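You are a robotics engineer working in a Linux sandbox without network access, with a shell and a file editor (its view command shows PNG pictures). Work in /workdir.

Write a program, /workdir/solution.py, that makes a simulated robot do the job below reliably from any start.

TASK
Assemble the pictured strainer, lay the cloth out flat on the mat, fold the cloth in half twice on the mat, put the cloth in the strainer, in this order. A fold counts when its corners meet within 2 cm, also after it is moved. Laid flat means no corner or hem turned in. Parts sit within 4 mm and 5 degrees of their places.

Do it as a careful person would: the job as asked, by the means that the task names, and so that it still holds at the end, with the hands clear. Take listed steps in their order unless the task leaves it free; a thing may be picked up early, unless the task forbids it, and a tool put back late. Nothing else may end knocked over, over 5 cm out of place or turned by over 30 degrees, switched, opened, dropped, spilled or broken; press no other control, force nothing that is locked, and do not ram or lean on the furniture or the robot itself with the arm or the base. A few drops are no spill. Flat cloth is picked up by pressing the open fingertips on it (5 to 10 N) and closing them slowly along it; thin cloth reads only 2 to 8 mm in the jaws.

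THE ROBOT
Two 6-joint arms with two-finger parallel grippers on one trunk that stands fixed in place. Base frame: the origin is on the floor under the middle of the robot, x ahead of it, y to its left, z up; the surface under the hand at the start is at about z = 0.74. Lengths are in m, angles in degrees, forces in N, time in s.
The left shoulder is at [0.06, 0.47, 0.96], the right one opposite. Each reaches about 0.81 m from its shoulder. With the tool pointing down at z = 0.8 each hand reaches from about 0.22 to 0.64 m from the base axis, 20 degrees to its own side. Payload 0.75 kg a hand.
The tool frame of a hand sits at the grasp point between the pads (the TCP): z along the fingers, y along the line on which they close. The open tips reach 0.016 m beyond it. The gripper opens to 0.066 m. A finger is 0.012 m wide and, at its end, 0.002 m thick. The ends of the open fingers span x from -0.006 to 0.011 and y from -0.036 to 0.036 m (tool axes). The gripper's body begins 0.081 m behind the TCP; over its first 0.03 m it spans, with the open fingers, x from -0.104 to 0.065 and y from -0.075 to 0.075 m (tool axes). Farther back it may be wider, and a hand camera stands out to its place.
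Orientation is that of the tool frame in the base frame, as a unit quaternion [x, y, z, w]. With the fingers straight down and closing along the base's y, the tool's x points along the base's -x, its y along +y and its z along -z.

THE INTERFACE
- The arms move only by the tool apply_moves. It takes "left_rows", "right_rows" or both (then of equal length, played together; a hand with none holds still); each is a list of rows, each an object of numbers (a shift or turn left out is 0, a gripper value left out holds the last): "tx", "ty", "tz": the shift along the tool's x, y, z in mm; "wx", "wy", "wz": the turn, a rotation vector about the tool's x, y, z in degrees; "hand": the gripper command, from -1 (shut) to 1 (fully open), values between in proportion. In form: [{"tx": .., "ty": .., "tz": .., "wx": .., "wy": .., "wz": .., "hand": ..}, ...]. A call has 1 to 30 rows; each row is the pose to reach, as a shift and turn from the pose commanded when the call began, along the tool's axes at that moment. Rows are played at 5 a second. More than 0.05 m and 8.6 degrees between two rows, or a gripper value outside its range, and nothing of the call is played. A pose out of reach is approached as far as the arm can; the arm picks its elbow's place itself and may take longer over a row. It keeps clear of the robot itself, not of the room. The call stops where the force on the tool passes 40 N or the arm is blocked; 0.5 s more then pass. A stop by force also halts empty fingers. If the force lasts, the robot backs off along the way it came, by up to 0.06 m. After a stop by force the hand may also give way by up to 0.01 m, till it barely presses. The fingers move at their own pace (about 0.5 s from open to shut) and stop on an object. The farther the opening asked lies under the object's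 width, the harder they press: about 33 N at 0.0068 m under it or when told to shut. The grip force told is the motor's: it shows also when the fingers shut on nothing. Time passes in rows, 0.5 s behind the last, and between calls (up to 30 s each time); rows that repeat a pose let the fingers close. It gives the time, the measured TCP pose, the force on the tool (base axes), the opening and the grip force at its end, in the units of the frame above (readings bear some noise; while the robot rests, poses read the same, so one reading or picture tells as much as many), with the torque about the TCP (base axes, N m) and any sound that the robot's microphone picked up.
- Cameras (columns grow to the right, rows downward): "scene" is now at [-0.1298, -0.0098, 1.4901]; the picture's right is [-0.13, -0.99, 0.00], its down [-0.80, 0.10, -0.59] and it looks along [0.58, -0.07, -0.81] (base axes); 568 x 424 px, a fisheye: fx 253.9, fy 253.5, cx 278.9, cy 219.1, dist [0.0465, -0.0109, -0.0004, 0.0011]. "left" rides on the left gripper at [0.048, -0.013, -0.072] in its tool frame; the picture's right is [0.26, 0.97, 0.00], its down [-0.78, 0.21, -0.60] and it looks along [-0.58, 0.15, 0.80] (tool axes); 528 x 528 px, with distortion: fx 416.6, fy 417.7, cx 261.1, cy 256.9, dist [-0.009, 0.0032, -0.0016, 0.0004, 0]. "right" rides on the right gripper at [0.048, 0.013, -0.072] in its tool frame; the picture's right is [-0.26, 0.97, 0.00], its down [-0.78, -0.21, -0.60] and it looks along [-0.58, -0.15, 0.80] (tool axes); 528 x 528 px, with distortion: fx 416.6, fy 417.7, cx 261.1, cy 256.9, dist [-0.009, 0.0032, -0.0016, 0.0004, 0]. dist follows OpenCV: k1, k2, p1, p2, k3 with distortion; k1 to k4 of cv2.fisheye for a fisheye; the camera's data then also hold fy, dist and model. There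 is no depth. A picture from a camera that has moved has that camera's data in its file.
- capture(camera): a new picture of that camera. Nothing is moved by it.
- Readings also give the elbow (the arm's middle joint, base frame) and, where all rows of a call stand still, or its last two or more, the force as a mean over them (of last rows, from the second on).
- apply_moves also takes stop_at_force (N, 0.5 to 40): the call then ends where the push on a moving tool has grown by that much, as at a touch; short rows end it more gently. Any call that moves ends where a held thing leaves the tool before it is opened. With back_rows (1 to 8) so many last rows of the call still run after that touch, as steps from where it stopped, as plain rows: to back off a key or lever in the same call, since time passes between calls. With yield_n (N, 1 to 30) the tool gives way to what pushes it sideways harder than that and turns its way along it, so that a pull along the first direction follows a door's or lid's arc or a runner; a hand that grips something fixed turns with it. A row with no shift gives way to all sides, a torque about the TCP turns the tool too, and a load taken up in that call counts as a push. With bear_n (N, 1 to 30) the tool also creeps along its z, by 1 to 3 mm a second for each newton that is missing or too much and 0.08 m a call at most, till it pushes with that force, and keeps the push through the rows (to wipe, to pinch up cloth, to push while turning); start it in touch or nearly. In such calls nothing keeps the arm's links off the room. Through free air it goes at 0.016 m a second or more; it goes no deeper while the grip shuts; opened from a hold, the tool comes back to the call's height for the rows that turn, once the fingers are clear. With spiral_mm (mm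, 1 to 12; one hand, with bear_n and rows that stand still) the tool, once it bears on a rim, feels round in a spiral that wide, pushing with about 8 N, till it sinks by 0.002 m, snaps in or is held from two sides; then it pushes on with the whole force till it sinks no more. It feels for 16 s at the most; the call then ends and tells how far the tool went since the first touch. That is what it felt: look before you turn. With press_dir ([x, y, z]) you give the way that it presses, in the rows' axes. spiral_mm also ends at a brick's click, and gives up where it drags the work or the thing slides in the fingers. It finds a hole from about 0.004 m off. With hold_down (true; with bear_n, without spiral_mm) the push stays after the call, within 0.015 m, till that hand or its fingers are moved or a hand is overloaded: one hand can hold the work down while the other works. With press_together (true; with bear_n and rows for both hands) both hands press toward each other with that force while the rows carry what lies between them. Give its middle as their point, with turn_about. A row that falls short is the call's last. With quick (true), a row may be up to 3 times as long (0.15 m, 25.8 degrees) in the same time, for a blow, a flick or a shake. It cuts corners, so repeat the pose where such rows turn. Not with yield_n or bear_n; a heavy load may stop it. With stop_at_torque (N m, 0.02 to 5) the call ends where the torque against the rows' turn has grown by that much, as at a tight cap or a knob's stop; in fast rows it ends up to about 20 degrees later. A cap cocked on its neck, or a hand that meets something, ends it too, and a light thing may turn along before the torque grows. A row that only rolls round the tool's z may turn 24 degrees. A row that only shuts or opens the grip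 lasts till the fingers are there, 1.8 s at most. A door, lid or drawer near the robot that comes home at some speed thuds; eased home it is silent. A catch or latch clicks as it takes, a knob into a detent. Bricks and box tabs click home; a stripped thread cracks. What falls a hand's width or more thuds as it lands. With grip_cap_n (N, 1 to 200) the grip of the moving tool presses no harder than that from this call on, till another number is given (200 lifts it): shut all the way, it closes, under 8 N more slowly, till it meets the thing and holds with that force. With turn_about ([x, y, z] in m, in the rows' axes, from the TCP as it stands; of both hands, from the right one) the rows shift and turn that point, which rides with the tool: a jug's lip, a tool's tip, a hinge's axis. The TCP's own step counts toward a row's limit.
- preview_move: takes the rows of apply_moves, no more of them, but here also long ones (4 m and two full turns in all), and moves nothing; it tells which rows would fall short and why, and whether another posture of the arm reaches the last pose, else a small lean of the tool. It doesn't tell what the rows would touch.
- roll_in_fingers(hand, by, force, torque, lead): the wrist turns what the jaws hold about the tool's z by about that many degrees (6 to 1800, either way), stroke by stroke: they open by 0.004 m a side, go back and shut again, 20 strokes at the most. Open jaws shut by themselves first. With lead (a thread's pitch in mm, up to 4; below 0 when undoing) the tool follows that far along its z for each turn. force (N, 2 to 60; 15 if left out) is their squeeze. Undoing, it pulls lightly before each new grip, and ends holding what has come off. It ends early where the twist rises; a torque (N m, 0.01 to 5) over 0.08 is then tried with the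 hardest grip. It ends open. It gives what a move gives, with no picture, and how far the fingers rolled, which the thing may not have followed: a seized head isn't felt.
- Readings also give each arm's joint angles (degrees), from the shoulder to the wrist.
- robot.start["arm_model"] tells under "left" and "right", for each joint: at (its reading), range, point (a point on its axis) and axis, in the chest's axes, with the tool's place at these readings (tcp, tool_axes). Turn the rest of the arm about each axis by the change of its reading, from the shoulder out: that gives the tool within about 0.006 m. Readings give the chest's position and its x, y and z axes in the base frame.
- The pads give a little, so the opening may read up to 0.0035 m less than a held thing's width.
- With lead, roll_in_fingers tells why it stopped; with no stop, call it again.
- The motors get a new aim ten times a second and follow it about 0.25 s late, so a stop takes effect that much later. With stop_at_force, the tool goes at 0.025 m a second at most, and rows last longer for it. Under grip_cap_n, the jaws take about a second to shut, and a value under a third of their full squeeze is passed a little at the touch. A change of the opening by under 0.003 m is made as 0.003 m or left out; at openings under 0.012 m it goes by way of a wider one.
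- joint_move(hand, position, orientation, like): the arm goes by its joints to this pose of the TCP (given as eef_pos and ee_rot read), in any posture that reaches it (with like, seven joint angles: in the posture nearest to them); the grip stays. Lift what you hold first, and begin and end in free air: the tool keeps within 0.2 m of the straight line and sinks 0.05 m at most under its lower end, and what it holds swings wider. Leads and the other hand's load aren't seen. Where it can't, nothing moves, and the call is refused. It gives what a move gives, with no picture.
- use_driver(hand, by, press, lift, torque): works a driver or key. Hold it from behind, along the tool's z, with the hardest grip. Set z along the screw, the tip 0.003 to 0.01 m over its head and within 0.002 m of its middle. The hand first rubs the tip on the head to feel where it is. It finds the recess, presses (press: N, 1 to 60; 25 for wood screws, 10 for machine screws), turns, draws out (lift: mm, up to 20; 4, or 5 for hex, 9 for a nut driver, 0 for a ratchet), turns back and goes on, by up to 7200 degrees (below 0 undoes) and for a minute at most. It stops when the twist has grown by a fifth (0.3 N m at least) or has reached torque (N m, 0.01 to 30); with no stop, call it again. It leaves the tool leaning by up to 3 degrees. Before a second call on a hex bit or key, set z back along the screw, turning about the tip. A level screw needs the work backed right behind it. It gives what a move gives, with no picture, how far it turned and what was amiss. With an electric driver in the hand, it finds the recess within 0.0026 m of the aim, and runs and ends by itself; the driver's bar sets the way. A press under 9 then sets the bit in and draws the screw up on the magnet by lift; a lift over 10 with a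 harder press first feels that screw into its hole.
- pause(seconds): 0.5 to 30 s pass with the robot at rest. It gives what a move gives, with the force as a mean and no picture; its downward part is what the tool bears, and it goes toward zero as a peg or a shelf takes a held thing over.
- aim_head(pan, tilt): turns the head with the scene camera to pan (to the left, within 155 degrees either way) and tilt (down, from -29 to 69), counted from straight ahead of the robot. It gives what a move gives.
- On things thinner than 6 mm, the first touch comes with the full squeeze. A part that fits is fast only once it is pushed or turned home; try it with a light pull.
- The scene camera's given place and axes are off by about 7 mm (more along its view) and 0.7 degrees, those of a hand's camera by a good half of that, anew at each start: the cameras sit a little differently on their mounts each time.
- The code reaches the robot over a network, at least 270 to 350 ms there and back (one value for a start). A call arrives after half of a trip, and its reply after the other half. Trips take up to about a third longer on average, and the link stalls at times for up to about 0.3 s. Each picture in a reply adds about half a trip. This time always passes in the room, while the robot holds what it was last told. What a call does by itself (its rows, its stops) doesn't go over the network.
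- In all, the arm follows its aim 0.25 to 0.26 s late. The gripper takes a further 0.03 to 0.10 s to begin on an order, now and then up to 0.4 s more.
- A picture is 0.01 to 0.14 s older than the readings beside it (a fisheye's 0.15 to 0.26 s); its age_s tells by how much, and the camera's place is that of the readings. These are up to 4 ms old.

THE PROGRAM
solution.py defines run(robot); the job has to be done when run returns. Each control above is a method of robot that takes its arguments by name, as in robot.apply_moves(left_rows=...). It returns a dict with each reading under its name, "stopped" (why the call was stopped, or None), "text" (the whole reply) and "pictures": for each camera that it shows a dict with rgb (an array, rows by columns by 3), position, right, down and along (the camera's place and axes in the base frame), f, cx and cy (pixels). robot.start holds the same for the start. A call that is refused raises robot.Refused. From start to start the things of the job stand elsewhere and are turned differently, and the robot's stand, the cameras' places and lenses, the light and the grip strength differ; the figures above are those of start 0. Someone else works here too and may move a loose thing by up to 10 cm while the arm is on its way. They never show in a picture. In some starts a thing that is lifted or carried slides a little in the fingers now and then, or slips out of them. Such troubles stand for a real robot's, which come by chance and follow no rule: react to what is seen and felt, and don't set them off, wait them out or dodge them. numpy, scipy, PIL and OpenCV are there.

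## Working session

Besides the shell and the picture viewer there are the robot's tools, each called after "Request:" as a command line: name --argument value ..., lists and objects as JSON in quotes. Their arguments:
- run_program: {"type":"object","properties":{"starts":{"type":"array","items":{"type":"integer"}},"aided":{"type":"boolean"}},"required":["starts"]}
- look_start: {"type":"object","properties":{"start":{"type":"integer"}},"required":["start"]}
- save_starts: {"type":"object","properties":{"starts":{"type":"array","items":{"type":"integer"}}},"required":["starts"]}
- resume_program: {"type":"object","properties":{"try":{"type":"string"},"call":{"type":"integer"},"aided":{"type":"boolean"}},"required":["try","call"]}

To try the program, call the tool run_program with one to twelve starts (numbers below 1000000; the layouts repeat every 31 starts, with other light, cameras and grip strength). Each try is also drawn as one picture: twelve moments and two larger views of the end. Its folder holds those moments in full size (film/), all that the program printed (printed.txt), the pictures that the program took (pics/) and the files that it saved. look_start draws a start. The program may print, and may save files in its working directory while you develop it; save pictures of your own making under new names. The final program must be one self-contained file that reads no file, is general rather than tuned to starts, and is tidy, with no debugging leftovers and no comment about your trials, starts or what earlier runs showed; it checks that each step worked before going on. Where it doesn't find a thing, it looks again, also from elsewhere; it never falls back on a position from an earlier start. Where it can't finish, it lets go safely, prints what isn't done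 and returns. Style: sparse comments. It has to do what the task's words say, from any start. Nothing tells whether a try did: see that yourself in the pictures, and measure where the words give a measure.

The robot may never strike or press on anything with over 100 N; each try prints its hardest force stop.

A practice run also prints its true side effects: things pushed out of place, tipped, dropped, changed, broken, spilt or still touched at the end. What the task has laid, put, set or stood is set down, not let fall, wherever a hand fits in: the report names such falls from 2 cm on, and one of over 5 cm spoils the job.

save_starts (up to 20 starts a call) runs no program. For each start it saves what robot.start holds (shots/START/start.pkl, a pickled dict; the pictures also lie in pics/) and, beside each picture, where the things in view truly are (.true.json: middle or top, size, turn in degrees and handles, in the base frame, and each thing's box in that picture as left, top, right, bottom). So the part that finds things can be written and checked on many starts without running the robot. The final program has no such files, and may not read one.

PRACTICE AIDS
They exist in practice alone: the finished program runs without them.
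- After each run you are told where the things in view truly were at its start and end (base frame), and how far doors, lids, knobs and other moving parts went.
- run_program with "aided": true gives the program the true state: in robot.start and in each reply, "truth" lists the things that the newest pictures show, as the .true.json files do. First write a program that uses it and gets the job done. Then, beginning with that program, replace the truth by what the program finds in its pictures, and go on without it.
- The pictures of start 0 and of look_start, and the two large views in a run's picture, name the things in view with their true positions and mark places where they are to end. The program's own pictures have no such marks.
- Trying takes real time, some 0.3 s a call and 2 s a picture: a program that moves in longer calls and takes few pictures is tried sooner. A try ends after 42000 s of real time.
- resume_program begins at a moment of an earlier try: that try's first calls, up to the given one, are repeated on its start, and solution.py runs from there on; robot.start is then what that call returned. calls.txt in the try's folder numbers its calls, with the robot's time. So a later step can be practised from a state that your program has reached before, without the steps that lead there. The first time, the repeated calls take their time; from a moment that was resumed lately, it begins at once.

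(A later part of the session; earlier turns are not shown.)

```bash
cd /workdir && cat src/50_assembly.py
```

```text
# ---------------------------------------------------------------- assembling

SQUARE_IN_HAND = np.r_[0.004, 0.008, 0.003, np.radians([4, 0.5, 2])]
IN_HAND = np.r_[0.004, 0.008, 0.003, np.radians([4, 12, 2])]
NEAR_SEAT = np.r_[0.004, 0.004, 0.004, np.radians([2, 6, 1.5])]
VIEW_ERROR = np.r_[0.002, 0.002, 0.0005, np.radians([0.05, 0.05, 0.3])]
# A part that is held up is rubbed to and fro: x and y in mm, heading in degrees.
RUBS = [(4.5, 0, 0), (-5.5, 0, 0.8), (3, 5, 0), (6.5, 0, 0.8)]
BODY = HAND.points[HAND.points[:, 2] < -0.075]


def finger_points(opening):
    return np.array([[x * (0.006 + 0.15 * back), side * (opening / 2 + outer * (0.002 + 0.42 * back)), TIP - back]
                     for back in np.arange(0, 0.07, 0.004) for side in (1, -1) for x in (1, -1) for outer in (0, 1)])


def clearance(points, obstacles):
    return min([1] + [shape.distance(S, points) for shape, S in obstacles])


def plan_grasp(arm, middle, looks, thickness, depth, rolls, obstacles, tilt=0):
    """The most upright reachable tool pose astride a bar that keeps the hand off the obstacles, and its opening; or None."""
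    best = np.inf, None
    for look, roll, pitch in itertools.product(looks, rolls, range(-24, 25, 6)):
        cost = abs(roll) / 8 + abs(pitch) / 12
        R = turn(toward(look) * np.radians(tilt + roll)) @ tool_down(look, pitch)
        T = pose(middle + R[:, 2] * (depth - TIP), R)
        opening = thickness * (np.cos(np.radians(roll)) + abs(np.sin(np.radians(roll)))) + 0.012
        T = shifted(T, UP * max(0, TABLE + 0.0005 - apply(T, finger_points(opening))[:, 2].min()))
        if cost > best[0] or any(arm.reach(S, margin=4) is None for S in (T, shifted(T, UP * 0.07), backed(T, 0.09))):
            continue
        room = clearance(apply(T, np.r_[finger_points(opening), BODY, BODY - [0, 0, 0.03]]), obstacles)
        cost += 700 * max(0, 0.004 - room) + abs(arm.reach(T)[5]) / 10
        if room > 0 and cost < best[0]:
            best = cost, (T, opening)
    return best[1]


def squared(held):
    """A held rail's pose once its bar lies flat against the pads."""
    across = max((side * held[:3, axis] for side in (1, -1) for axis in (0, 2)), key=lambda v: v[1])
    R = turn(unit(np.cross(across, [0, 1, 0])) * np.arccos(np.clip(across[1], -1, 1))) @ held[:3, :3]
    return pose(apply(held, BAR) * [1, 0, 1] - R @ BAR, R)


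def offset(shape, A, B):
    return norm(apply(A, shape.points) - apply(B, shape.points)).max()


class Assembly:
    def __init__(self, rig, mat):
        self.rig, self.mat = rig, mat
        self.dish = None
        self.filled = []
        self.loose = []
        self.notch_heading = None
        self.held = None
        self.taken_from = None
        self.sieve = None
        self.side_turns = [0, -30]
        self.doubts = 0

    def fixed(self):
        return [(DISH, self.dish)] + [(RAIL, self.dish @ seat) for seat in self.filled]

    def ground(self, p):
        return MAT_TOP if square_distance(self.mat, p) < MAT_HALF else TABLE

    def stand_by(self):
        self.rig.go({self.rig.left: pose([0.3, self.mat[1, 3] + 0.2, 1.0], tool_down(-65, 10))})

    def side_views(self, target):
        """The left hand's pictures from two sides of the dish, each trued on its rim. They renew its pose while no sieve hides it."""
        rig = self.rig
        yaw = next((yaw for yaw in (-62, -70, -78) if rig.vantage(rig.left, target, yaw, 15, 0.37, 0) is not None), -86)
        self.side_turns.reverse()
        views = sum((rig.look_at(rig.left, target, yaw + turned, 15, 0.37, 0) for turned in self.side_turns), [])
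        dish, agree = fit([DISH_RIM], views, self.dish, ON_TABLE, (0.008, 0.004, 0.002), self.fixed()[1:])
        dbg('side dish', len(views), agree, mm(difference(dish, self.dish)))  # DBG
        if agree > 0.25 and len(self.filled) < 3:
            self.dish = dish
        for view in views:
            dish, agree = fit([DISH_RIM], [view], self.dish, VIEW_ERROR, (0.006, 0.003, 0.002), self.fixed()[1:])
            if agree > 0.25:
                view.T = self.dish @ inverse(dish) @ view.T
        return views

    def close_on(self, arm, part, grasp, opening, widths):
        """Go down to the grasp and shut; returns the part's pose in the hand, or comes back up without it."""
        rig = self.rig
        rig.move(arm, backed(grasp, 0.035), width=opening)
        rig.settle([arm], 0.0012, 0.7, 3)
        if rig.move(arm, grasp, step=0.012) and (rig.settle([arm], 0.0022, 0.7, 2) or rig.arrived(arm, 0.005, 2)):
            dbg('at grasp', mm(difference(arm.tool(), grasp)), arm.width, opening)  # DBG
            rig.grip([arm], 0)
            dbg('gripped', arm.width, mm(difference(arm.tool(), grasp)))  # DBG
            if widths[0] < arm.width < widths[1]:
                rig.holding = [arm]
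                if part[2, 3] < MAT_TOP + 0.005:
                    self.taken_from = part
                self.held = inverse(arm.tool()) @ part
                return self.held
            rig.grip([arm], opening)
        rig.move(arm, backed(grasp, 0.09))

    def let_go(self, arm, opening):
        self.rig.holding = []
        self.rig.grip([arm], opening)
        self.rig.move(arm, backed(arm.tool(arm.goal), 0.04), step=0.015)
        self.rig.rise(arm, 0.07, FULL_OPEN)

    def put_back(self, arm):
        """Stand a part that did not go in where it was taken from."""
        if arm.width > 0.003:
            place = self.taken_from @ inverse(self.held)
            if self.rig.move(arm, shifted(place, UP * max(0, arm.tool(arm.goal)[2, 3] - place[2, 3])), step=0.025):
                self.rig.move(arm, place, step=0.008)

    def persist(self, step, *arguments):
        """Repeat a step until it works."""
        for _ in range(10):
            dbg_time()  # DBG
            try:
                if step(*arguments):
                    return True
            except (Failed, self.rig.robot.Refused):
                dbg('TROUBLE', traceback.format_exc())  # DBG
                self.loose, self.sieve = [], None
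                for arm in self.rig.holding:
                    with contextlib.suppress(Failed):
                        self.put_back(arm)
                    self.let_go(arm, 0.03)
        return False

    def measure_held(self, shapes, held, target):
        """The held part's pose in the right hand, or None if it is not seen there."""
        views, tool = self.side_views(target), self.rig.right.tool()
        best, square = (0, None), shapes == [RAIL] and self.rig.right.width < 0.0165
        if square:
            held = squared(held)
        for slide, tilt in itertools.product((0, -0.02, 0.02), (0, -0.12, 0.12)):
            guess = tool @ pose([slide, 0, 0], turn([0, tilt, 0])) @ held
            part, agree = fit(shapes, views, guess, SQUARE_IN_HAND if square else IN_HAND, others=self.fixed())
            best = max(best, (agree, part), key=lambda b: b[0])
            if agree > 0.6:
                break
        dbg('held', best[0], best[1] is not None and mm(difference(best[1], tool @ held)))  # DBG
        return inverse(tool) @ best[1] if best[0] > 0.3 else None

    def lower_into(self, shapes, held, seat, hover):
        """Bring the held part over its seat, line it up and ease it in, or else put it back. True if it went in."""
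        rig, arm = self.rig, self.rig.right
        for _ in range(5):
            if not rig.move(arm, shifted(self.dish @ seat, UP * hover) @ inverse(held), step=0.03) or arm.width < 0.003:
                break
            measured = self.measure_held(shapes, held, (self.dish @ seat)[:3, 3] + UP * 0.03)
            if measured is None:
                continue
            change = offset(shapes[0], held, measured)
            held = self.held = measured
            if change < 0.015:
                if self.ease_in(held, self.dish @ seat):
                    return True
                rig.rise(arm, hover - (arm.tool(arm.goal) @ held)[2, 3] + (self.dish @ seat)[2, 3])
        dbg('GAVE UP', arm.width)  # DBG
        self.put_back(arm)
        return False

    def ease_in(self, held, seat):
        """Straight down, kept in line by the readings until just above the notches, and then by feel. False if the part is held up."""
        rig, arm = self.rig, self.rig.right
        trim, rubs = np.zeros(6), iter(RUBS)

        def go(height, nudges=(0,), step=0.006):
            poses = (nudged(shifted(seat, UP * height), trim + nudge) @ inverse(held) for nudge in nudges)
            if not rig.move(arm, *poses, step=step) or arm.width < 0.003:
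                raise Failed('the part was lost')
            dbg('eased', height, len(nudges), mm(difference(arm.tool() @ held, seat)))  # DBG
            return difference(arm.tool() @ held, seat)

        with contextlib.suppress(Failed):
            for aim in (0.023, 0.0195, 0.016, 0.013, 0.0105):
                error = go(aim) - np.r_[0, 0, aim, 0, 0, 0]
                if aim < 0.018 and error[2] > 0.003:
                    return False
                trim -= 0.8 * error if aim > 0.018 else np.where(np.abs(error) > [0.0002, 0.0004, 1, 1, 1, 0.002], 0.7 * error, 0)
            height = aim
            while height > 0.0014:
                aim = max(height - 0.005, -0.001)
                height = go(aim)[2]
                if height > max(aim + 0.002, 0.0014):
                    rub = next(rubs, None)
                    if rub is None:
                        break
                    nudge = np.r_[rub[0] / 1000, rub[1] / 1000, 0, 0, 0, np.radians(rub[2])]
                    height = go(height - 0.003, (0, nudge, -nudge, 0), 0.0025)[2]
            return height < 0.002
        return False

    def inspect(self, shapes, seat):
        """Where the released part is seen (None if not near its seat), and whether it sits in the seat."""
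        views = self.side_views((self.dish @ seat)[:3, 3] + UP * 0.02)
        for x, z in ((0, 0), (0, 0.008), (0.012, 0.008), (-0.012, 0.008)):
            part, agree = fit(shapes, views, shifted(self.dish @ seat, [x, 0, z]), NEAR_SEAT, others=self.fixed())
            if agree > 0.35:
                break
        dbg('inspect', agree, mm(difference(part, self.dish @ seat)), offset(shapes[0], part, self.dish @ seat))  # DBG
        return (part, offset(shapes[0], part, self.dish @ seat) < 0.0042) if agree > 0.35 else (None, False)

    # ------------------------------------------------------------ rails

    def survey(self):
        rig = self.rig
        rig.park()
        self.dish, views = find_dish(rig, self.filled)
        for yaw, shift in ((-90, 0.0), (90, 0.05)):
            views += rig.look_at(rig.right, [0.65, self.dish[1, 3] + shift, TABLE], yaw, -15, 0.42, -0.2)
        self.loose = sorted(rails_on_table(views, self.dish, self.mat, 3 - len(self.filled), self.fixed()),
                            key=lambda T: (not on_its_feet(T), T[0, 3]))
        if len(self.loose) + len(self.filled) < 3:
            rig.park(rig.right)
            views = views[:1] + self.side_views(self.dish[:3, 3] + UP * 0.05)
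            fallen = rail_on_dish(views, self.dish, self.mat, self.fixed() + [(RAIL, T) for T in self.loose])
            self.loose[:0] = [] if fallen is None else [fallen]
        dbg('true rails', [(t['centre'], t['yaw']) for t in truth('bearer rail') or []])  # DBG

    def rail_grasp(self, rail, obstacles):
        """A grasp on the rail's middle or else on an end; also its opening."""
        look = wrap(heading(rail[:, 1]) - 90, 180) - 90
        tilt = np.degrees(np.arctan2(np.cross(UP, rail[:3, 2]) @ toward(look), rail[2, 2]))
        for along in (0, -0.131, 0.131):
            grasp = plan_grasp(self.rig.right, apply(rail, BAR + [0, along, 0]), [look], 0.016, 0.0085, range(-44, 45, 4), obstacles,
                               0.6 * wrap(tilt, 90))
            if grasp:
                return grasp
        raise Failed('a rail lies out of reach')

    def well_held(self):
        """Whether the rail is held from above by its middle. Caught by its edges, it may turn flat in the fingers at any time."""
        if self.rig.right.width < 0.0165:
            self.held = squared(self.held)
        return abs(self.held[1, 2]) < 0.42 and self.held[2, 2] < 0 and abs(self.held[0, 3]) < 0.06

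    def stand(self, obstacles):
        """Stand the held rail where the hand can take it from above, and return its pose there."""
        rig, arm = self.rig, self.rig.right
        start, carried = arm.tool(arm.goal), np.r_[apply(self.held, RAIL.points), finger_points(0.03), BODY]
        for x in sorted(np.arange(0.16, 0.35, 0.01), key=lambda x: abs(x - 0.25)):
            place = pose(self.dish[:3, 3] + [x, -0.02, 0], spin(0 if (start @ self.held)[1, 1] > 0 else 180))
            end = place @ inverse(self.held)
            if arm.reach(end) is not None and all(clearance(apply(backed(end, back), carried), obstacles) > 0.012 for back in (0, 0.03)):
                break
        else:
            raise Failed('there is no room for the rail')
        for height in np.arange(0.01, 0.1, 0.015):
            route = [pose(at(T[:3, 3], max(start[2, 3], end[2, 3]) + height), T[:3, :3]) for T in (start, end)]
            swept = (apply(nudged(route[0], difference(*route[::-1]) * s), carried) for s in np.linspace(0, 1, 12))
            if all(clearance(points, obstacles) > 0.004 for points in swept):
                break
        dbg('stand', height, end[:3, 2], end[:3, 3])  # DBG
        if rig.move(arm, *route, step=0.012) and not self.well_held():
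            rig.move(arm, place @ inverse(self.held), step=0.005)
            dbg('stood', arm.width, mm(difference(arm.tool(), end)))  # DBG
            self.let_go(arm, 0.032)
            return place

    def meeting(self, place):
        """Poses in which the left hand takes the rail by its top from the right one, and in which it stands it at the place."""
        left, right = self.rig.arms
        for (y, roll), along, end, look, yaw in itertools.product(((0, 45), (0, 60), (0, 30), (0, 85), (0.06, 85), (-0.06, 95)),
                                                                  (0.06, -0.06, 0.08, -0.08), (90, -90), (90, -90), (0, 180)):
            rail = pose([0.42, y, 0.93], turn([-np.radians(roll), 0, 0]) @ spin(end))
            grip = pose(BAR + [0, along, 0.0075], tool_down(look))
            giving, taking, standing = rail @ inverse(self.held), rail @ grip, place @ pose([0, 0, 0], spin(yaw)) @ grip
            joints = [arm.reach(T, margin=6) for arm, T in ((left, taking), (right, giving), (left, standing), (left, backed(taking, 0.09)))]
            if all(q is not None for q in joints) and abs(joints[0][5] - joints[2][5]) < 2.6 and arm_gap({left: joints[0], right: joints[1]}) > 0.01:
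                dbg('meeting', along, roll, end, look, yaw)  # DBG
                return giving, grip, standing
        raise Failed('the hands cannot pass the rail')

    def hand_over(self):
        """A rail that fell on its side is passed to the left hand, which stands it on the mat. Returns its pose there."""
        rig, (left, right) = self.rig, self.rig.arms
        place = pose([self.mat[0, 3] - 0.09, 0.6 * self.mat[1, 3], MAT_TOP])
        rig.park(left)
        if not (rig.rise(right, 0.09) and rig.move(right, pose(at(self.dish[:3, 3], 0.93), right.tool(right.goal)[:3, :3]))):
            return None
        self.well_held()
        giving, grip, standing = self.meeting(place)
        rig.go({right: giving}, None)
        rig.settle([right], 0.002, 1, 2)
        rail = right.tool() @ self.held
        rig.go({left: backed(rail @ grip, 0.09)})
        if right.width < 0.011 or self.close_on(left, rail, rail @ grip, 0.036, (0.011, 0.025)) is None:
            self.put_back(right)
            return self.let_go(right, 0.03)
        self.let_go(right, 0.036)
        rig.holding, self.taken_from = [left], place
        rig.park(right)
        rig.go({left: shifted(standing, UP * 0.1)}, None)
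        stood = rig.move(left, shifted(standing, UP * 0.012), step=0.02) and left.width > 0.011
        if stood:
            rig.settle([left], 0.0015, 0.7, 2)
            rig.move(left, standing, step=0.005, force=-3 * UP)
        dbg('stood', stood, left.width, mm(difference(left.tool(), standing)))  # DBG
        self.let_go(left, 0.032)
        rig.park(left)
        return place if stood else None

    def take_rail(self, rail, anew=2):
        """Pick the rail up; returns its pose in the hand, or None. One that is badly held is put down and taken anew."""
        rig, arm = self.rig, self.rig.right
        obstacles = self.fixed() + [(RAIL, T) for T in self.loose]
        rig.go({arm: backed(self.rail_grasp(rail, obstacles)[0], 0.09)})
        if self.ground(apply(rail, BAR)) == TABLE:
            spread, least = (ON_TABLE, 0.4) if rail[2, 3] < MAT_TOP + 0.005 and np.abs(rail[2, :3]).max() > 0.99 else (NEAR_SEAT, 0.1)
            seen, agree = fit([RAIL], [rig.look(arm)], rail, spread, (0.008, 0.004, 0.002), obstacles)
            dbg('rail again', agree, mm(difference(seen, rail)))  # DBG
            self.doubts = self.doubts + 1 if agree < least else 0
            if self.doubts in (1, 2):
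                return None
            rail = rail if self.doubts else seen
        grasp, opening = self.rail_grasp(rail, obstacles)
        dbg('grasp', grasp[:3, 3], grasp[:3, 2], opening)  # DBG
        if self.close_on(arm, rail, grasp, opening, (0.011, 0.025)) is None:
            return None
        if not self.well_held():
            place = self.stand(obstacles) if -self.held[2, 2] > abs(self.held[1, 2]) - 0.05 else self.hand_over()
            if rig.stopped or not rig.holding:
                return self.take_rail(place, anew - 1) if place is not None and anew else None
        if rig.rise(arm, max(TABLE + 0.072 - (arm.tool(arm.goal) @ self.held)[2, 3], 0.035)) and self.well_held():
            return self.held

    def set_rail(self, seat):
        """One try at the seat. A rail that is left askew in it is the next to be taken."""
        if not self.loose:
            self.survey()
        if not self.loose:
            return False
        self.stand_by()
        held = self.take_rail(self.loose.pop(0))
        went_in = held is not None and self.lower_into([RAIL], held, seat, 0.034)
        if self.rig.holding:
            self.let_go(self.rig.right, 0.03)
        rail, done = self.inspect([RAIL], seat) if went_in else (None, False)
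        if done:
            self.filled.append(seat)
        else:
            self.loose = [] if rail is None else [rail] + self.loose
        return done

    # ------------------------------------------------------------ sieve

    def sight_sieve(self, arm, place, distance=0.36):
        for _ in range(2):
            views = self.rig.look_at(arm, at(place, 0.776), arm.bearing(place), -18, distance, -0.2)
            sieve = find_sieve(views, place, self.ground(place)) if views else None
            if sieve is None or norm(sieve[:2, 3] - place[:2]) < 0.06:
                break
            place = sieve[:3, 3]
        return sieve

    def notch_side(self, sieve):
        """The sieve's pose with the notched walls on its y axis."""
        options, views = [sieve, sieve @ pose([0, 0, 0], spin(90))], []
        for yaw in (45, 80, 15):
            look = yaw + heading(sieve[:, 0])
            views += self.rig.look_at(self.rig.left, sieve[:3, 3] - toward(look) * 0.08, look, 12, 0.33, 0)
            contrasts = [notch_contrast(views, T) for T in options]
            dbg('notches', len(views), contrasts)  # DBG
            if abs(contrasts[0] - contrasts[1]) > 0.15:
                break
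        return options[int(np.argmax(contrasts))]

    def take_sieve(self, arm, sieve, wall):
        """Grip the middle of a wall (its heading from the sieve's x); returns the sieve's pose in the hand, or None."""
        def plan(sieve):
            looks = heading(sieve[:, 0]) + wall + np.array([90, -90])
            grasp = plan_grasp(arm, apply(sieve, toward(wall) * 0.1045 + UP * 0.026), looks, 0.012, 0.01, [0], [])
            if not grasp:
                raise Failed('the sieve stands out of reach')
            return grasp

        self.rig.go({arm: backed(plan(sieve)[0], 0.1)})
        seen, agree = fit([SIEVE_RIM], [self.rig.look(arm)], sieve, ON_TABLE, (0.006, 0.003, 0.002))
        dbg('sieve again', agree, mm(difference(seen, sieve)))  # DBG
        return self.close_on(arm, seen, *plan(seen), (0.003, 0.011)) if agree > 0.4 else None

    def fetch_sieve(self, place):
        """The left hand stands the sieve on the mat, where the right hand reaches it, with its notches along y."""
        rig, arm = self.rig, self.rig.left
        for shift in (0.33, 0.1, 0.5) if self.notch_heading is None else (0.05, 0.33, 0.5):
            sieve = self.sight_sieve(arm, self.mat[:3, 3] + [-0.06, shift, 0], 0.42)
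            if sieve is not None:
                break
        else:
            return False
        if self.notch_heading is None:
            sieve = self.notch_side(sieve)
            rig.rise(arm, 0.06)
        elif abs(wrap(heading(sieve[:, 0]) - self.notch_heading, 180)) > 45:
            sieve = sieve @ pose([0, 0, 0], spin(90))
        if norm(apply(sieve, [0, 0.1, 0]) - arm.shoulder) > norm(apply(sieve, [0, -0.1, 0]) - arm.shoulder) or sieve[1, 1] < -0.8:
            sieve = sieve @ pose([0, 0, 0], spin(180))
        held = self.take_sieve(arm, sieve, 90)
        if held is None:
            return False
        start, high = arm.tool(arm.goal) @ held, MAT_TOP + 0.035
        clear = at([place[0, 3], self.mat[1, 3] + 0.03], high)
        turns = [pose(clear, spin(a)) for a in np.linspace(heading(start[:, 0]), heading(place[:, 0]), 5)]
        route = [shifted(start, UP * 0.04)] + turns + [shifted(place, UP * 0.035)]
        carried = rig.move(arm, *(T @ inverse(held) for T in route), step=0.025)
        dbg('carried', carried, arm.width, mm(difference(arm.tool(), arm.tool(arm.goal))))  # DBG
        self.notch_heading = heading((arm.tool() @ held)[:, 0])
        if carried:
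            rig.move(arm, place @ inverse(held), step=0.007, force=-2 * UP)
        self.let_go(arm, 0.026)
        return carried

    def set_sieve(self):
        """One try at the sieve. One that is left askew on the rails is taken from there at the next."""
        rig, arm = self.rig, self.rig.right
        middle, sieve, self.sieve = self.mat[:3, 3], self.sieve, None
        place = pose([middle[0] - 0.065, np.clip(0, middle[1] - 0.05, middle[1] + 0.05), MAT_TOP], self.dish[:3, :3])
        if sieve is None:
            rig.park()
            if self.fetch_sieve(place):
                rig.park(rig.left)
                sieve = self.sight_sieve(arm, place[:3, 3])
        else:
            self.stand_by()
        held = None if sieve is None else self.take_sieve(arm, sieve, 180)
        if held is None:
            return False
        if rig.rise(arm, TABLE + 0.095 - (arm.tool() @ held)[2, 3]):
            self.lower_into([SIEVE, SIEVE_RIM], held, SIEVE_SEAT, 0.04)
        self.let_go(arm, 0.024)
        self.sieve, done = self.inspect([SIEVE, SIEVE_RIM], SIEVE_SEAT)
        return done


def assemble(rig, mat):
    """Returns the sieve's pose."""
    work = Assembly(rig, mat)
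    if not all(work.persist(work.set_rail, seat) for seat in RAIL_SEATS):
        raise Failed('a rail could not be set into its notches')
    if not work.persist(work.set_sieve):
        raise Failed('the sieve could not be set on the rails')
    rig.park()
    return work.dish @ SIEVE_SEAT
```

```bash
cd /workdir && cat src/40_parts.py; head -150 runs/065_start186/dbg.txt | cut -c1-200 | tail -90
```

```text
# ---------------------------------------------------------------- the parts of the strainer

def mirrored(*boxes):
    """The boxes and their mirror images in y."""
    return list(boxes) + [[(a[0], -b[1], a[2]), (b[0], -a[1], b[2])] for a, b in boxes]


def frame(outer, inner, low, high):
    return mirrored([(-outer, inner, low), (outer, outer, high)]) + [
        [(inner, -outer, low), (outer, outer, high)], [(-outer, -outer, low), (-inner, outer, high)]]


def off_notches(p):
    return (np.abs(p[:, :2]).min(1) < 100) & ((np.abs(p[:, 0]) > 100) | (np.abs(wrap(p[:, 0], 75)) > 13))


def lit_blue(view):
    return blueness(view) + view.light


def lit_wood(view):
    return 0.5 * np.maximum(woodiness(view), view.clipped) + view.light


# Each part's origin is in the middle of its underside. Rails and notches run along y.
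DISH = Shape(frame(120, 113, 0, 50), blueness)
DISH_RIM = Shape([[(-120, -120, 47.5), (120, 120, 48)], [(-118, -118, 48), (118, 118, 50)]], lit_blue, off_notches)
RAIL = Shape([[(-8, -136, 8), (8, 136, 24)]] + mirrored([(-8, 122, 0), (8, 136, 8)], [(-8, 110, 24), (8, 136, 34)]), woodiness)
SIEVE = Shape(frame(108, 101, 0, 36), woodiness, lambda p: (np.abs(p[:, :2]).max(1) > 107) & ((p[:, 2] > 1) | off_notches(p)))
SIEVE_RIM = Shape(frame(108, 101, 35.5, 36), lit_wood, lambda p: (p[:, 2] > 35.9) & (np.abs(p[:, :2]).max(1) < 102))
RAIL_SEATS = [pose([x, 0, 0.034]) for x in (-0.075, 0, 0.075)]
SIEVE_SEAT = pose([0, 0, 0.051])
MESH_HEIGHT = 0.011
BAR = np.array([0, 0, 0.016])
LEANING = np.r_[0.01, 0.01, 0.002, np.radians([1, 8, 3])]
ASKEW = np.r_[0.01, 0.01, 0.01, np.radians([8, 8, 4])]


def dish_in(views, centre, half_x, half_y):
    plan = Plan(at(centre, TABLE + 0.04), half_x, half_y, 0.004)
    image = cv2.morphologyEx(hull(plan, views, blueness), cv2.MORPH_CLOSE, disc(5))
    bands = [(1, 0, 116, 0, 116), (-0.4, 128, 148, 0, 116), (-0.4, 0, 116, 128, 148)]
    return best_pose(plan, *search(plan, image, bands, range(-42, 45, 3)))


def find_dish(rig, rails):
    """The dish's pose, and a picture from above it. The rails are those seated on it."""
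    for tilt in (45, 52):
        rig.take(rig.robot.aim_head(pan=0, tilt=tilt))
        T, score = dish_in([rig.look()], [0.48, -0.2], 0.26, 0.5)
        if score > 0.3:
            views = rig.look_at(rig.right, at(T[:3, 3], 0.79), 0, -18, 0.37, -0.2)
            guesses = [shifted(T, [dx, 0, 0]) for dx in ((0, -0.03, 0.03, -0.06, 0.06) if rails else (0,))]
            T, agree = max((fit([DISH_RIM], views, S, ON_TABLE, (0.02, 0.01, 0.004, 0.002), [(RAIL, S @ seat) for seat in rails])
                            for S in guesses), key=lambda found: found[1])
            dbg('dish', score, agree, T[:3, 3], heading(T[:, 0]), truth('stoneware dish'))  # DBG
            if agree > 0.4:
                return T, views
            rig.park(rig.right)
    raise Failed('the dish was not found')


def rolled(rail, degrees):
    return rail @ pose(BAR, turn([0, np.radians(degrees), 0])) @ pose(-BAR)


def grounded(rail):
    return shifted(rail, UP * (TABLE - apply(rail, RAIL.points)[:, 2].min()))


def on_its_feet(rail):
    return rail[2, 2] > 0.98 and rail[2, 3] < TABLE + 0.003


def fit_rail(views, guesses, reaches, others):
    """The best fit to the guesses, which are poses with their spreads."""
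    best = None, -1
    for T, spread in guesses:
        best = max(best, fit([RAIL], views, T, spread, reaches, others), key=lambda found: found[1])
        dbg('  guess', np.round(T[:3, 2], 2), best[1]) if DBG['draw'] else None  # DBG
        if best[1] > 0.85:
            break
    return best


def rail_guesses(views, plan, alike, allowed, least):
    """Poses at which a long wooden bar shows at the plan's height, with their scores, the likeliest first."""
    image = hull(plan, views, woodiness, alike)
    dbg_image(f'rails{plan.z:.3f}', np.uint8(image * 255))  # DBG
    bands = [(1, 0, 5, 0, 132), (-0.5, 14, 20, 0, 132), (-0.2, 0, 6, 142, 156)]
    score, angle = search(plan, image, bands, np.arange(-90, 90, 1.5))
    score[~allowed | (plan.points[..., 0] < 0.25)] = 0
    while score.max() > least:
        T, value = best_pose(plan, score, angle, plan.z - 0.018)
        score[np.all(np.abs(apply(inverse(T), plan.points)[..., :2]) < [0.014, 0.2], -1)] = 0
        yield T, value


def square_distance(T, points):
    return np.abs(apply(inverse(T), points)[..., :2]).max(-1)


def rails_on_table(views, dish, mat, count, others):
    plan = Plan([0.58, dish[1, 3], TABLE + 0.018], 0.42, 0.42, 0.002)
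    rails = []
    bars = rail_guesses(views, plan, [(MAT, mat)], square_distance(dish, plan.points) > 0.125, 0.45)
    for T, score in itertools.islice(bars, count + 3):
        rolls = (0, 90, -90, 30, -30, 55, -55, 180) if score > 0.75 else (0,)
        guesses = [(grounded(rolled(T, roll)), LEANING if roll % 90 else ON_TABLE) for roll in rolls]
        T, agree = fit_rail(views, guesses, (0.008, 0.004, 0.002), others + [(RAIL, S) for S in rails])
        dbg('rail', score, agree, apply(T, BAR), heading(T[:, 1]) - 90, T[:3, 2])  # DBG
        if agree > 0.3 and square_distance(dish, apply(T, RAIL.points)).min() > 0.112:
            rails.append(T)
        if len(rails) == count:
            break
    return rails


def rail_on_dish(views, dish, mat, others):
    """A rail that has fallen on the dish, or None."""
    best = 0.85, None
    for height in (0.046, 0.058, 0.034, 0.022):
        plan = Plan(dish[:3, 3] + UP * (height + 0.018), 0.3, 0.3, 0.002)
        bars = rail_guesses(views, plan, [(MAT, mat)] + others[1:], square_distance(dish, plan.points) < 0.19, 0.25)
        for T, score in itertools.islice(bars, 2):
            guesses = [(rolled(T, roll), ASKEW) for roll in (0, 90, -90)]
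            T, agree = fit_rail(views, guesses, (0.016, 0.012, 0.008, 0.004, 0.002), others)
            dbg('fallen', height, score, agree, T[:3, 3], heading(T[:, 0]), T[:3, 2])  # DBG
            if square_distance(dish, apply(T, BAR)) < 0.16:
                best = max(best, (score + agree, T), key=lambda found: found[0])
    return best[1]


def find_sieve(views, centre, z, half=0.3):
    """The sieve's pose, up to a quarter turn, where it stands at height z."""
    plan = Plan(at(centre, z + 0.036), half, half, 0.002)
    light, wood, seen = plan.map(views[0], views[0].light, np.maximum(woodiness(views[0]), views[0].clipped))
    ridge = ramp(light - cv2.morphologyEx(light, cv2.MORPH_ERODE, disc(4)), 0.1, 0.5) * wood * seen
    bands = [(0.5, 101, 108, 0, 104), (0.5, 0, 104, 101, 108), (-0.5, 0, 85, 0, 85)]
    T, score = best_pose(plan, *search(plan, ridge, bands, np.arange(-45, 45, 1.5)), z)
    T, agree = fit([SIEVE_RIM], views, T, ON_TABLE, (0.006, 0.003, 0.002))
    dbg_image('sieve', np.uint8(ridge * 255))  # DBG
    dbg('sieve', score, agree, T[:3, 3], heading(T[:, 0]), truth('strainer'))  # DBG
    return T if score > 0.3 and agree > 0.5 else None


def notch_contrast(views, sieve):
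    """How much darker or less wooden the notches' places are than the wall beside them, on the walls at +y and -y."""
    values = [0.0]
    for view, side in itertools.product(views, (1, -1)):
        if side * apply(inverse(sieve), view.eye)[1] < 0.16:
            continue
        for x in (-75, 0, 75):
            spots = [[[x + dx + fine, 108 * side, z] for fine in (-3, 0, 3) for z in (2.5, 4, 5.5)] for dx in (0, -17, 17)]
            pixels = view.project(apply(sieve, np.array(spots) / 1000))
            if view.sample(~view.hidden, pixels).min() > 0.99:
                notch, before, after = view.sample(view.light + 2 * view.red, pixels).mean(1)
                values.append(min(before, after) - notch)
    return np.median(values[1:] or values)
[144 246s p37] rail 0.9581112 0.9576 [ 0.705  -0.3948  0.748 ] -2.4132 [ 0.9991 -0.0421  0.    ]
[144 246s p37] true rails [([0.323, -0.374, 0.791], -90.0), ([0.699, -0.399, 0.748], -93.0), ([0.398, -0.375, 0.791], -90.0)]
[147 257s p38] rail again 0.9583 [ 0.1  1.1 -0.   0.  -0.  -0. ]
[147 257s p38] grasp [ 0.7025 -0.3936  0.7618] [ 0.3417 -0.0147 -0.9397] 0.0325
[152 264s p38] at grasp [-0.5  1.1  1.2  0.  -0.2  0.1] 0.0329 0.0325
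[153 265s p38] gripped 0.0154 [ 3.2  1.3  6.4  0.  -0.7  0.2]
[156 272s p38] meeting 0.06 45 90 -90 0
[163 285s p38] at grasp [-0.5  1.3 -0.2 -0.1  0.  -0.1] 0.036 0.036
[164 287s p38] gripped 0.015 [ 0.3  0.2 -0.1 -0.  -0.1 -0.3]
[173 304s p38] stood True 0.015 [-1.9  1.6  0.3 -0.1  0.1 -0.4]
[178 317s p38] grasp [ 0.3678 -0.0283  0.7675] [ 0.  0. -1.] 0.028
[184 324s p38] at grasp [ 0.4  0.1 -0.6  0.2  0.   0. ] 0.028 0.028
[185 325s p38] gripped 0.015 [-0.4 -0.8 -1.9 -0.1  0.2  0.1]
[187 328s p38] STOPPED stopped in row 1 (right hand): the held thing left the tool; the commanded pose is now the measured one
[187 328s p38] GAVE UP 0.0
[196 342s p40] dish 0.84747 1.0 [ 0.4046 -0.3732  0.74  ] 0.2992 [{'name': 'stoneware dish', 'centre': [0.398, -0.375, 0.765], 'size': [0.24, 0.24, 0.05], 'yaw': -90.0, 'tilt': 0, 'foot_top_z': [0.74,
[200 352s p42] rail 0.7317441 0.0476 [ 0.4674 -0.6757  0.756 ] -89.7131 [0. 0. 1.]
[200 352s p42] rail 0.7094464 0.0411 [ 0.7051 -0.6754  0.756 ] -89.5202 [0. 0. 1.]
[200 352s p42] rail 0.5544833 0.0 [ 0.4092 -0.4992  0.756 ] 0.7609 [ 0. -0.  1.]
[200 352s p42] rail 0.5249078 0.0 [ 0.3258 -0.4993  0.756 ] -1.9663 [0. 0. 1.]
[205 365s p44] side dish 2 0.9255 [ 0.1  0.1  0.  -0.  -0.  -0. ]
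[205 365s p44] fallen 0.046 0.49219462 0.0786 [ 0.2422 -0.5634  0.7826] -55.6581 [0.8978 0.44   0.0204]
[205 365s p44] fallen 0.046 0.47827294 0.1 [ 0.2495 -0.5595  0.7915] 121.6649 [ 0.9263  0.3765 -0.0158]
[205 365s p44] fallen 0.058 0.4971797 0.0096 [ 0.2484 -0.5656  0.8031] 34.4909 [ 0.0233 -0.0731  0.997 ]
[205 365s p44] fallen 0.058 0.4615948 0.0733 [ 0.2491 -0.5629  0.795 ] -169.0576 [ 0.9219  0.3845 -0.0464]
[205 365s p44] fallen 0.034 0.45548102 0.1304 [ 0.2749 -0.5585  0.7812] 22.3125 [ 0.0974 -0.2015  0.9746]
[205 365s p44] fallen 0.034 0.43287227 0.2326 [ 0.2257 -0.5832  0.7908] 102.5689 [0.8195 0.5642 0.1004]
[205 365s p44] fallen 0.022 0.4659282 0.4023 [ 0.2423 -0.5294  0.7374] 0.0736 [ 0.3311 -0.1482  0.9319]
[205 365s p44] fallen 0.022 0.33580828 0.1204 [ 0.2803 -0.5566  0.7754] 19.8014 [ 0.0427 -0.1737  0.9839]
[205 365s p44] true rails [([0.323, -0.374, 0.791], -90.0), ([0.364, -0.029, 0.761], -91.0), ([0.398, -0.375, 0.791], -90.0)]
[208 379s p45] rail again 0.625 [ 1.5  0.5 -0.9  0.4 -4.6  0.1]
[208 379s p45] grasp [ 0.249  -0.5314  0.7592] [-0.1592  0.0056 -0.9872] 0.028
[213 386s p45] at grasp [ 3.8 -0.4  0.7 -0.2 -0.4  0.4] 0.028 0.028
[214 387s p45] gripped 0.0 [ 4.5 -0.3  0.9 -0.2 -0.6  0.3]
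[222 399s p47] dish 0.8479961 1.0 [ 0.4047 -0.3729  0.74  ] 0.3255 [{'name': 'stoneware dish', 'centre': [0.398, -0.375, 0.765], 'size': [0.24, 0.24, 0.05], 'yaw': -90.0, 'tilt': 0, 'foot_top_z': [0.7
[226 409s p49] rail 0.72556365 0.0133 [ 0.7048 -0.675   0.756 ] -89.7651 [0. 0. 1.]
[226 409s p49] rail 0.7224967 0.0476 [ 0.4681 -0.6757  0.756 ] -89.7022 [0. 0. 1.]
[226 409s p49] rail 0.5649572 0.0 [ 0.2534 -0.5108  0.756 ] -5.6899 [0. 0. 1.]
[226 409s p49] rail 0.5603854 0.0172 [ 0.4117 -0.4974  0.756 ] 0.868 [ 0. -0.  1.]
[231 424s p51] side dish 2 0.9275 [-0.   0.2  0.  -0.  -0.  -0. ]
[231 424s p51] fallen 0.046 0.47268885 0.119 [ 0.2824 -0.5474  0.7965] -63.1793 [-0.9279 -0.3723  0.0206]
[231 424s p51] fallen 0.046 0.46339756 0.0859 [ 0.263  -0.5489  0.7874] -111.9647 [-0.8681 -0.495  -0.0379]
[231 424s p51] fallen 0.058 0.49958602 0.1732 [ 0.2294 -0.5743  0.7977] 122.1119 [0.838  0.5457 0.0044]
[231 424s p51] fallen 0.058 0.4665425 0.0844 [ 0.2802 -0.5444  0.796 ] -145.4231 [-0.926  -0.3765 -0.0291]
[231 424s p51] fallen 0.034 0.4409996 0.1282 [ 0.2657 -0.5666  0.7974] 117.8128 [ 0.9547  0.2916 -0.0585]
[231 424s p51] fallen 0.034 0.40749162 0.2956 [ 0.2309 -0.5759  0.7909] 81.2502 [0.8492 0.4794 0.2214]
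[231 424s p51] fallen 0.022 0.4418194 0.3521 [ 0.2451 -0.5348  0.7424] 0.2668 [ 0.2426 -0.0056  0.9701]
[231 424s p51] fallen 0.022 0.33220336 0.0968 [ 0.2769 -0.5493  0.7723] 20.5135 [ 0.0345 -0.1293  0.991 ]
[231 424s p51] true rails [([0.323, -0.374, 0.791], -90.0), ([0.364, -0.029, 0.761], -91.0), ([0.398, -0.375, 0.791], -90.0)]
[236 441s p53] dish 0.84657437 0.9839 [ 0.4048 -0.3728  0.74  ] 0.3154 [{'name': 'stoneware dish', 'centre': [0.398, -0.375, 0.765], 'size': [0.24, 0.24, 0.05], 'yaw': -90.0, 'tilt': 0, 'foot_top_z': 
[240 451s p55] rail 0.7315735 0.023 [ 0.7042 -0.6749  0.756 ] -89.7776 [0. 0. 1.]
[240 451s p55] rail 0.7194151 0.0476 [ 0.4702 -0.6757  0.756 ] -89.6957 [0. 0. 1.]
[240 451s p55] rail 0.5483728 0.0 [ 0.4088 -0.4988  0.756 ] -0.0071 [-0. -0.  1.]
[240 451s p55] rail 0.53429925 0.1667 [ 0.3237 -0.4985  0.756 ] -1.9815 [ 0. -0.  1.]
[245 465s p57] side dish 2 0.9275 [-0.2  0.   0.  -0.  -0.  -0. ]
[245 465s p57] fallen 0.046 0.48441747 0.1765 [ 0.2656 -0.5504  0.7983] -67.5046 [-0.866  -0.4988 -0.0342]
[245 465s p57] fallen 0.046 0.47316325 0.2195 [ 0.2532 -0.5656  0.7974] 115.7686 [ 0.9225  0.3858 -0.0147]
[245 465s p57] fallen 0.058 0.49923384 0.0759 [ 0.245  -0.5647  0.7923] 160.3919 [ 0.8978  0.4375 -0.0501]
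[245 465s p57] fallen 0.058 0.4645005 0.0743 [ 0.2504 -0.5641  0.7948] -137.4682 [ 0.9146  0.3949 -0.0862]
[245 465s p57] fallen 0.034 0.4472397 0.1374 [ 0.2791 -0.5655  0.7808] 22.6593 [ 0.1804 -0.1859  0.9659]
[245 465s p57] fallen 0.034 0.43370304 0.3295 [ 0.2273 -0.579   0.7921] 83.8266 [0.8181 0.5265 0.2315]
[245 465s p57] fallen 0.022 0.48823982 0.4533 [ 0.2434 -0.5785  0.7379] 0.0699 [ 0.2742 -0.071   0.9591]
[245 465s p57] fallen 0.022 0.33744562 0.114 [ 0.2823 -0.5565  0.7782] 20.1878 [ 0.0696 -0.1845  0.9804]
[245 465s p57] true rails [([0.323, -0.374, 0.791], -90.0), ([0.364, -0.029, 0.761], -91.0), ([0.398, -0.375, 0.791], -90.0)]
[250 482s p59] dish 0.8487011 0.9917 [ 0.4047 -0.3731  0.74  ] 0.3484 [{'name': 'stoneware dish', 'centre': [0.398, -0.375, 0.765], 'size': [0.24, 0.24, 0.05], 'yaw': -90.0, 'tilt': 0, 'foot_top_z': [
[254 493s p61] rail 0.73111045 0.0235 [ 0.7082 -0.6754  0.756 ] -89.6665 [ 0. -0.  1.]
[254 493s p61] rail 0.72280353 0.0476 [ 0.4723 -0.676   0.756 ] -89.7037 [0. 0. 1.]
[254 493s p61] rail 0.5607549 0.0323 [ 0.4072 -0.4999  0.756 ] -0.5481 [0. 0. 1.]
[254 493s p61] rail 0.52707523 0.0 [ 0.3235 -0.4991  0.756 ] -1.7976 [ 0. -0.  1.]
[259 506s p63] side dish 2 0.9362 [ 0.1  0.4  0.  -0.  -0.  -0.1]
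[259 506s p63] fallen 0.046 0.48772648 0.1591 [ 0.2852 -0.5468  0.7977] -62.2076 [-0.9305 -0.365   0.0304]
[259 506s p63] fallen 0.046 0.4859963 0.0758 [ 0.2588 -0.5568  0.775 ] 29.4704 [ 0.0357 -0.0736  0.9966]
[259 506s p63] fallen 0.058 0.51257104 0.018 [ 0.2354 -0.5756  0.8182] 91.1151 [0.8576 0.5138 0.024 ]
[259 506s p63] fallen 0.058 0.48523372 0.0861 [ 0.2817 -0.5387  0.7945] 121.7221 [-0.9298 -0.3681 -0.0033]
[259 506s p63] fallen 0.034 0.4604545 0.1282 [ 0.275  -0.5542  0.7775] 22.2734 [ 0.0604 -0.1731  0.9831]
[259 506s p63] fallen 0.034 0.4560903 0.3939 [ 0.2359 -0.5765  0.7945] 88.4495 [0.8679 0.4644 0.1765]
[259 506s p63] fallen 0.022 0.4927478 0.4058 [ 0.2448 -0.5451  0.7413] 0.2336 [ 0.251  -0.0184  0.9678]
[259 506s p63] fallen 0.022 0.33871168 0.1316 [ 0.2704 -0.5787  0.7914] 119.3103 [ 0.9563  0.2862 -0.0607]
[259 506s p63] true rails [([0.323, -0.374, 0.791], -90.0), ([0.364, -0.029, 0.761], -91.0), ([0.398, -0.375, 0.791], -90.0)]
[264 523s p65] dish 0.8468352 1.0 [ 0.4047 -0.3732  0.74  ] 0.3327 [{'name': 'stoneware dish', 'centre': [0.398, -0.375, 0.765], 'size': [0.24, 0.24, 0.05], 'yaw': -90.0, 'tilt': 0, 'foot_top_z': [0.7
[268 534s p67] rail 0.7374269 0.0476 [ 0.4667 -0.6755  0.756 ] -89.7952 [-0.  0.  1.]
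[268 534s p67] rail 0.7133498 0.0118 [ 0.7006 -0.6759  0.756 ] -90.2501 [0. 0. 1.]
[268 534s p67] rail 0.5660484 0.0339 [ 0.4081 -0.5013  0.756 ] -0.2064 [-0. -0.  1.]
[268 534s p67] rail 0.5255139 0.1667 [ 0.3229 -0.5003  0.756 ] -2.2015 [ 0. -0.  1.]
[273 547s p69] side dish 2 0.9255 [-0.2  0.   0.  -0.  -0.  -0.1]
[273 547s p69] fallen 0.046 0.49524105 0.0866 [ 0.2626 -0.5474  0.7919] -71.5056 [-0.8709 -0.4908 -0.024 ]
[273 547s p69] fallen 0.046 0.47037417 0.0886 [ 0.2654 -0.5507  0.7802] 25.1264 [ 0.0308 -0.0798  0.9963]
[273 547s p69] fallen 0.058 0.49991086 0.0694 [ 0.2443 -0.5671  0.7911] -120.449 [ 0.9061  0.4193 -0.0565]
[273 547s p69] fallen 0.058 0.44589353 0.1 [ 0.2779 -0.5367  0.7951] -106.3835 [-0.9271 -0.3748 -0.0056]
[273 547s p69] fallen 0.034 0.46180576 0.123 [ 0.2757 -0.5579  0.7815] 21.5281 [ 0.0912 -0.204   0.9747]
```

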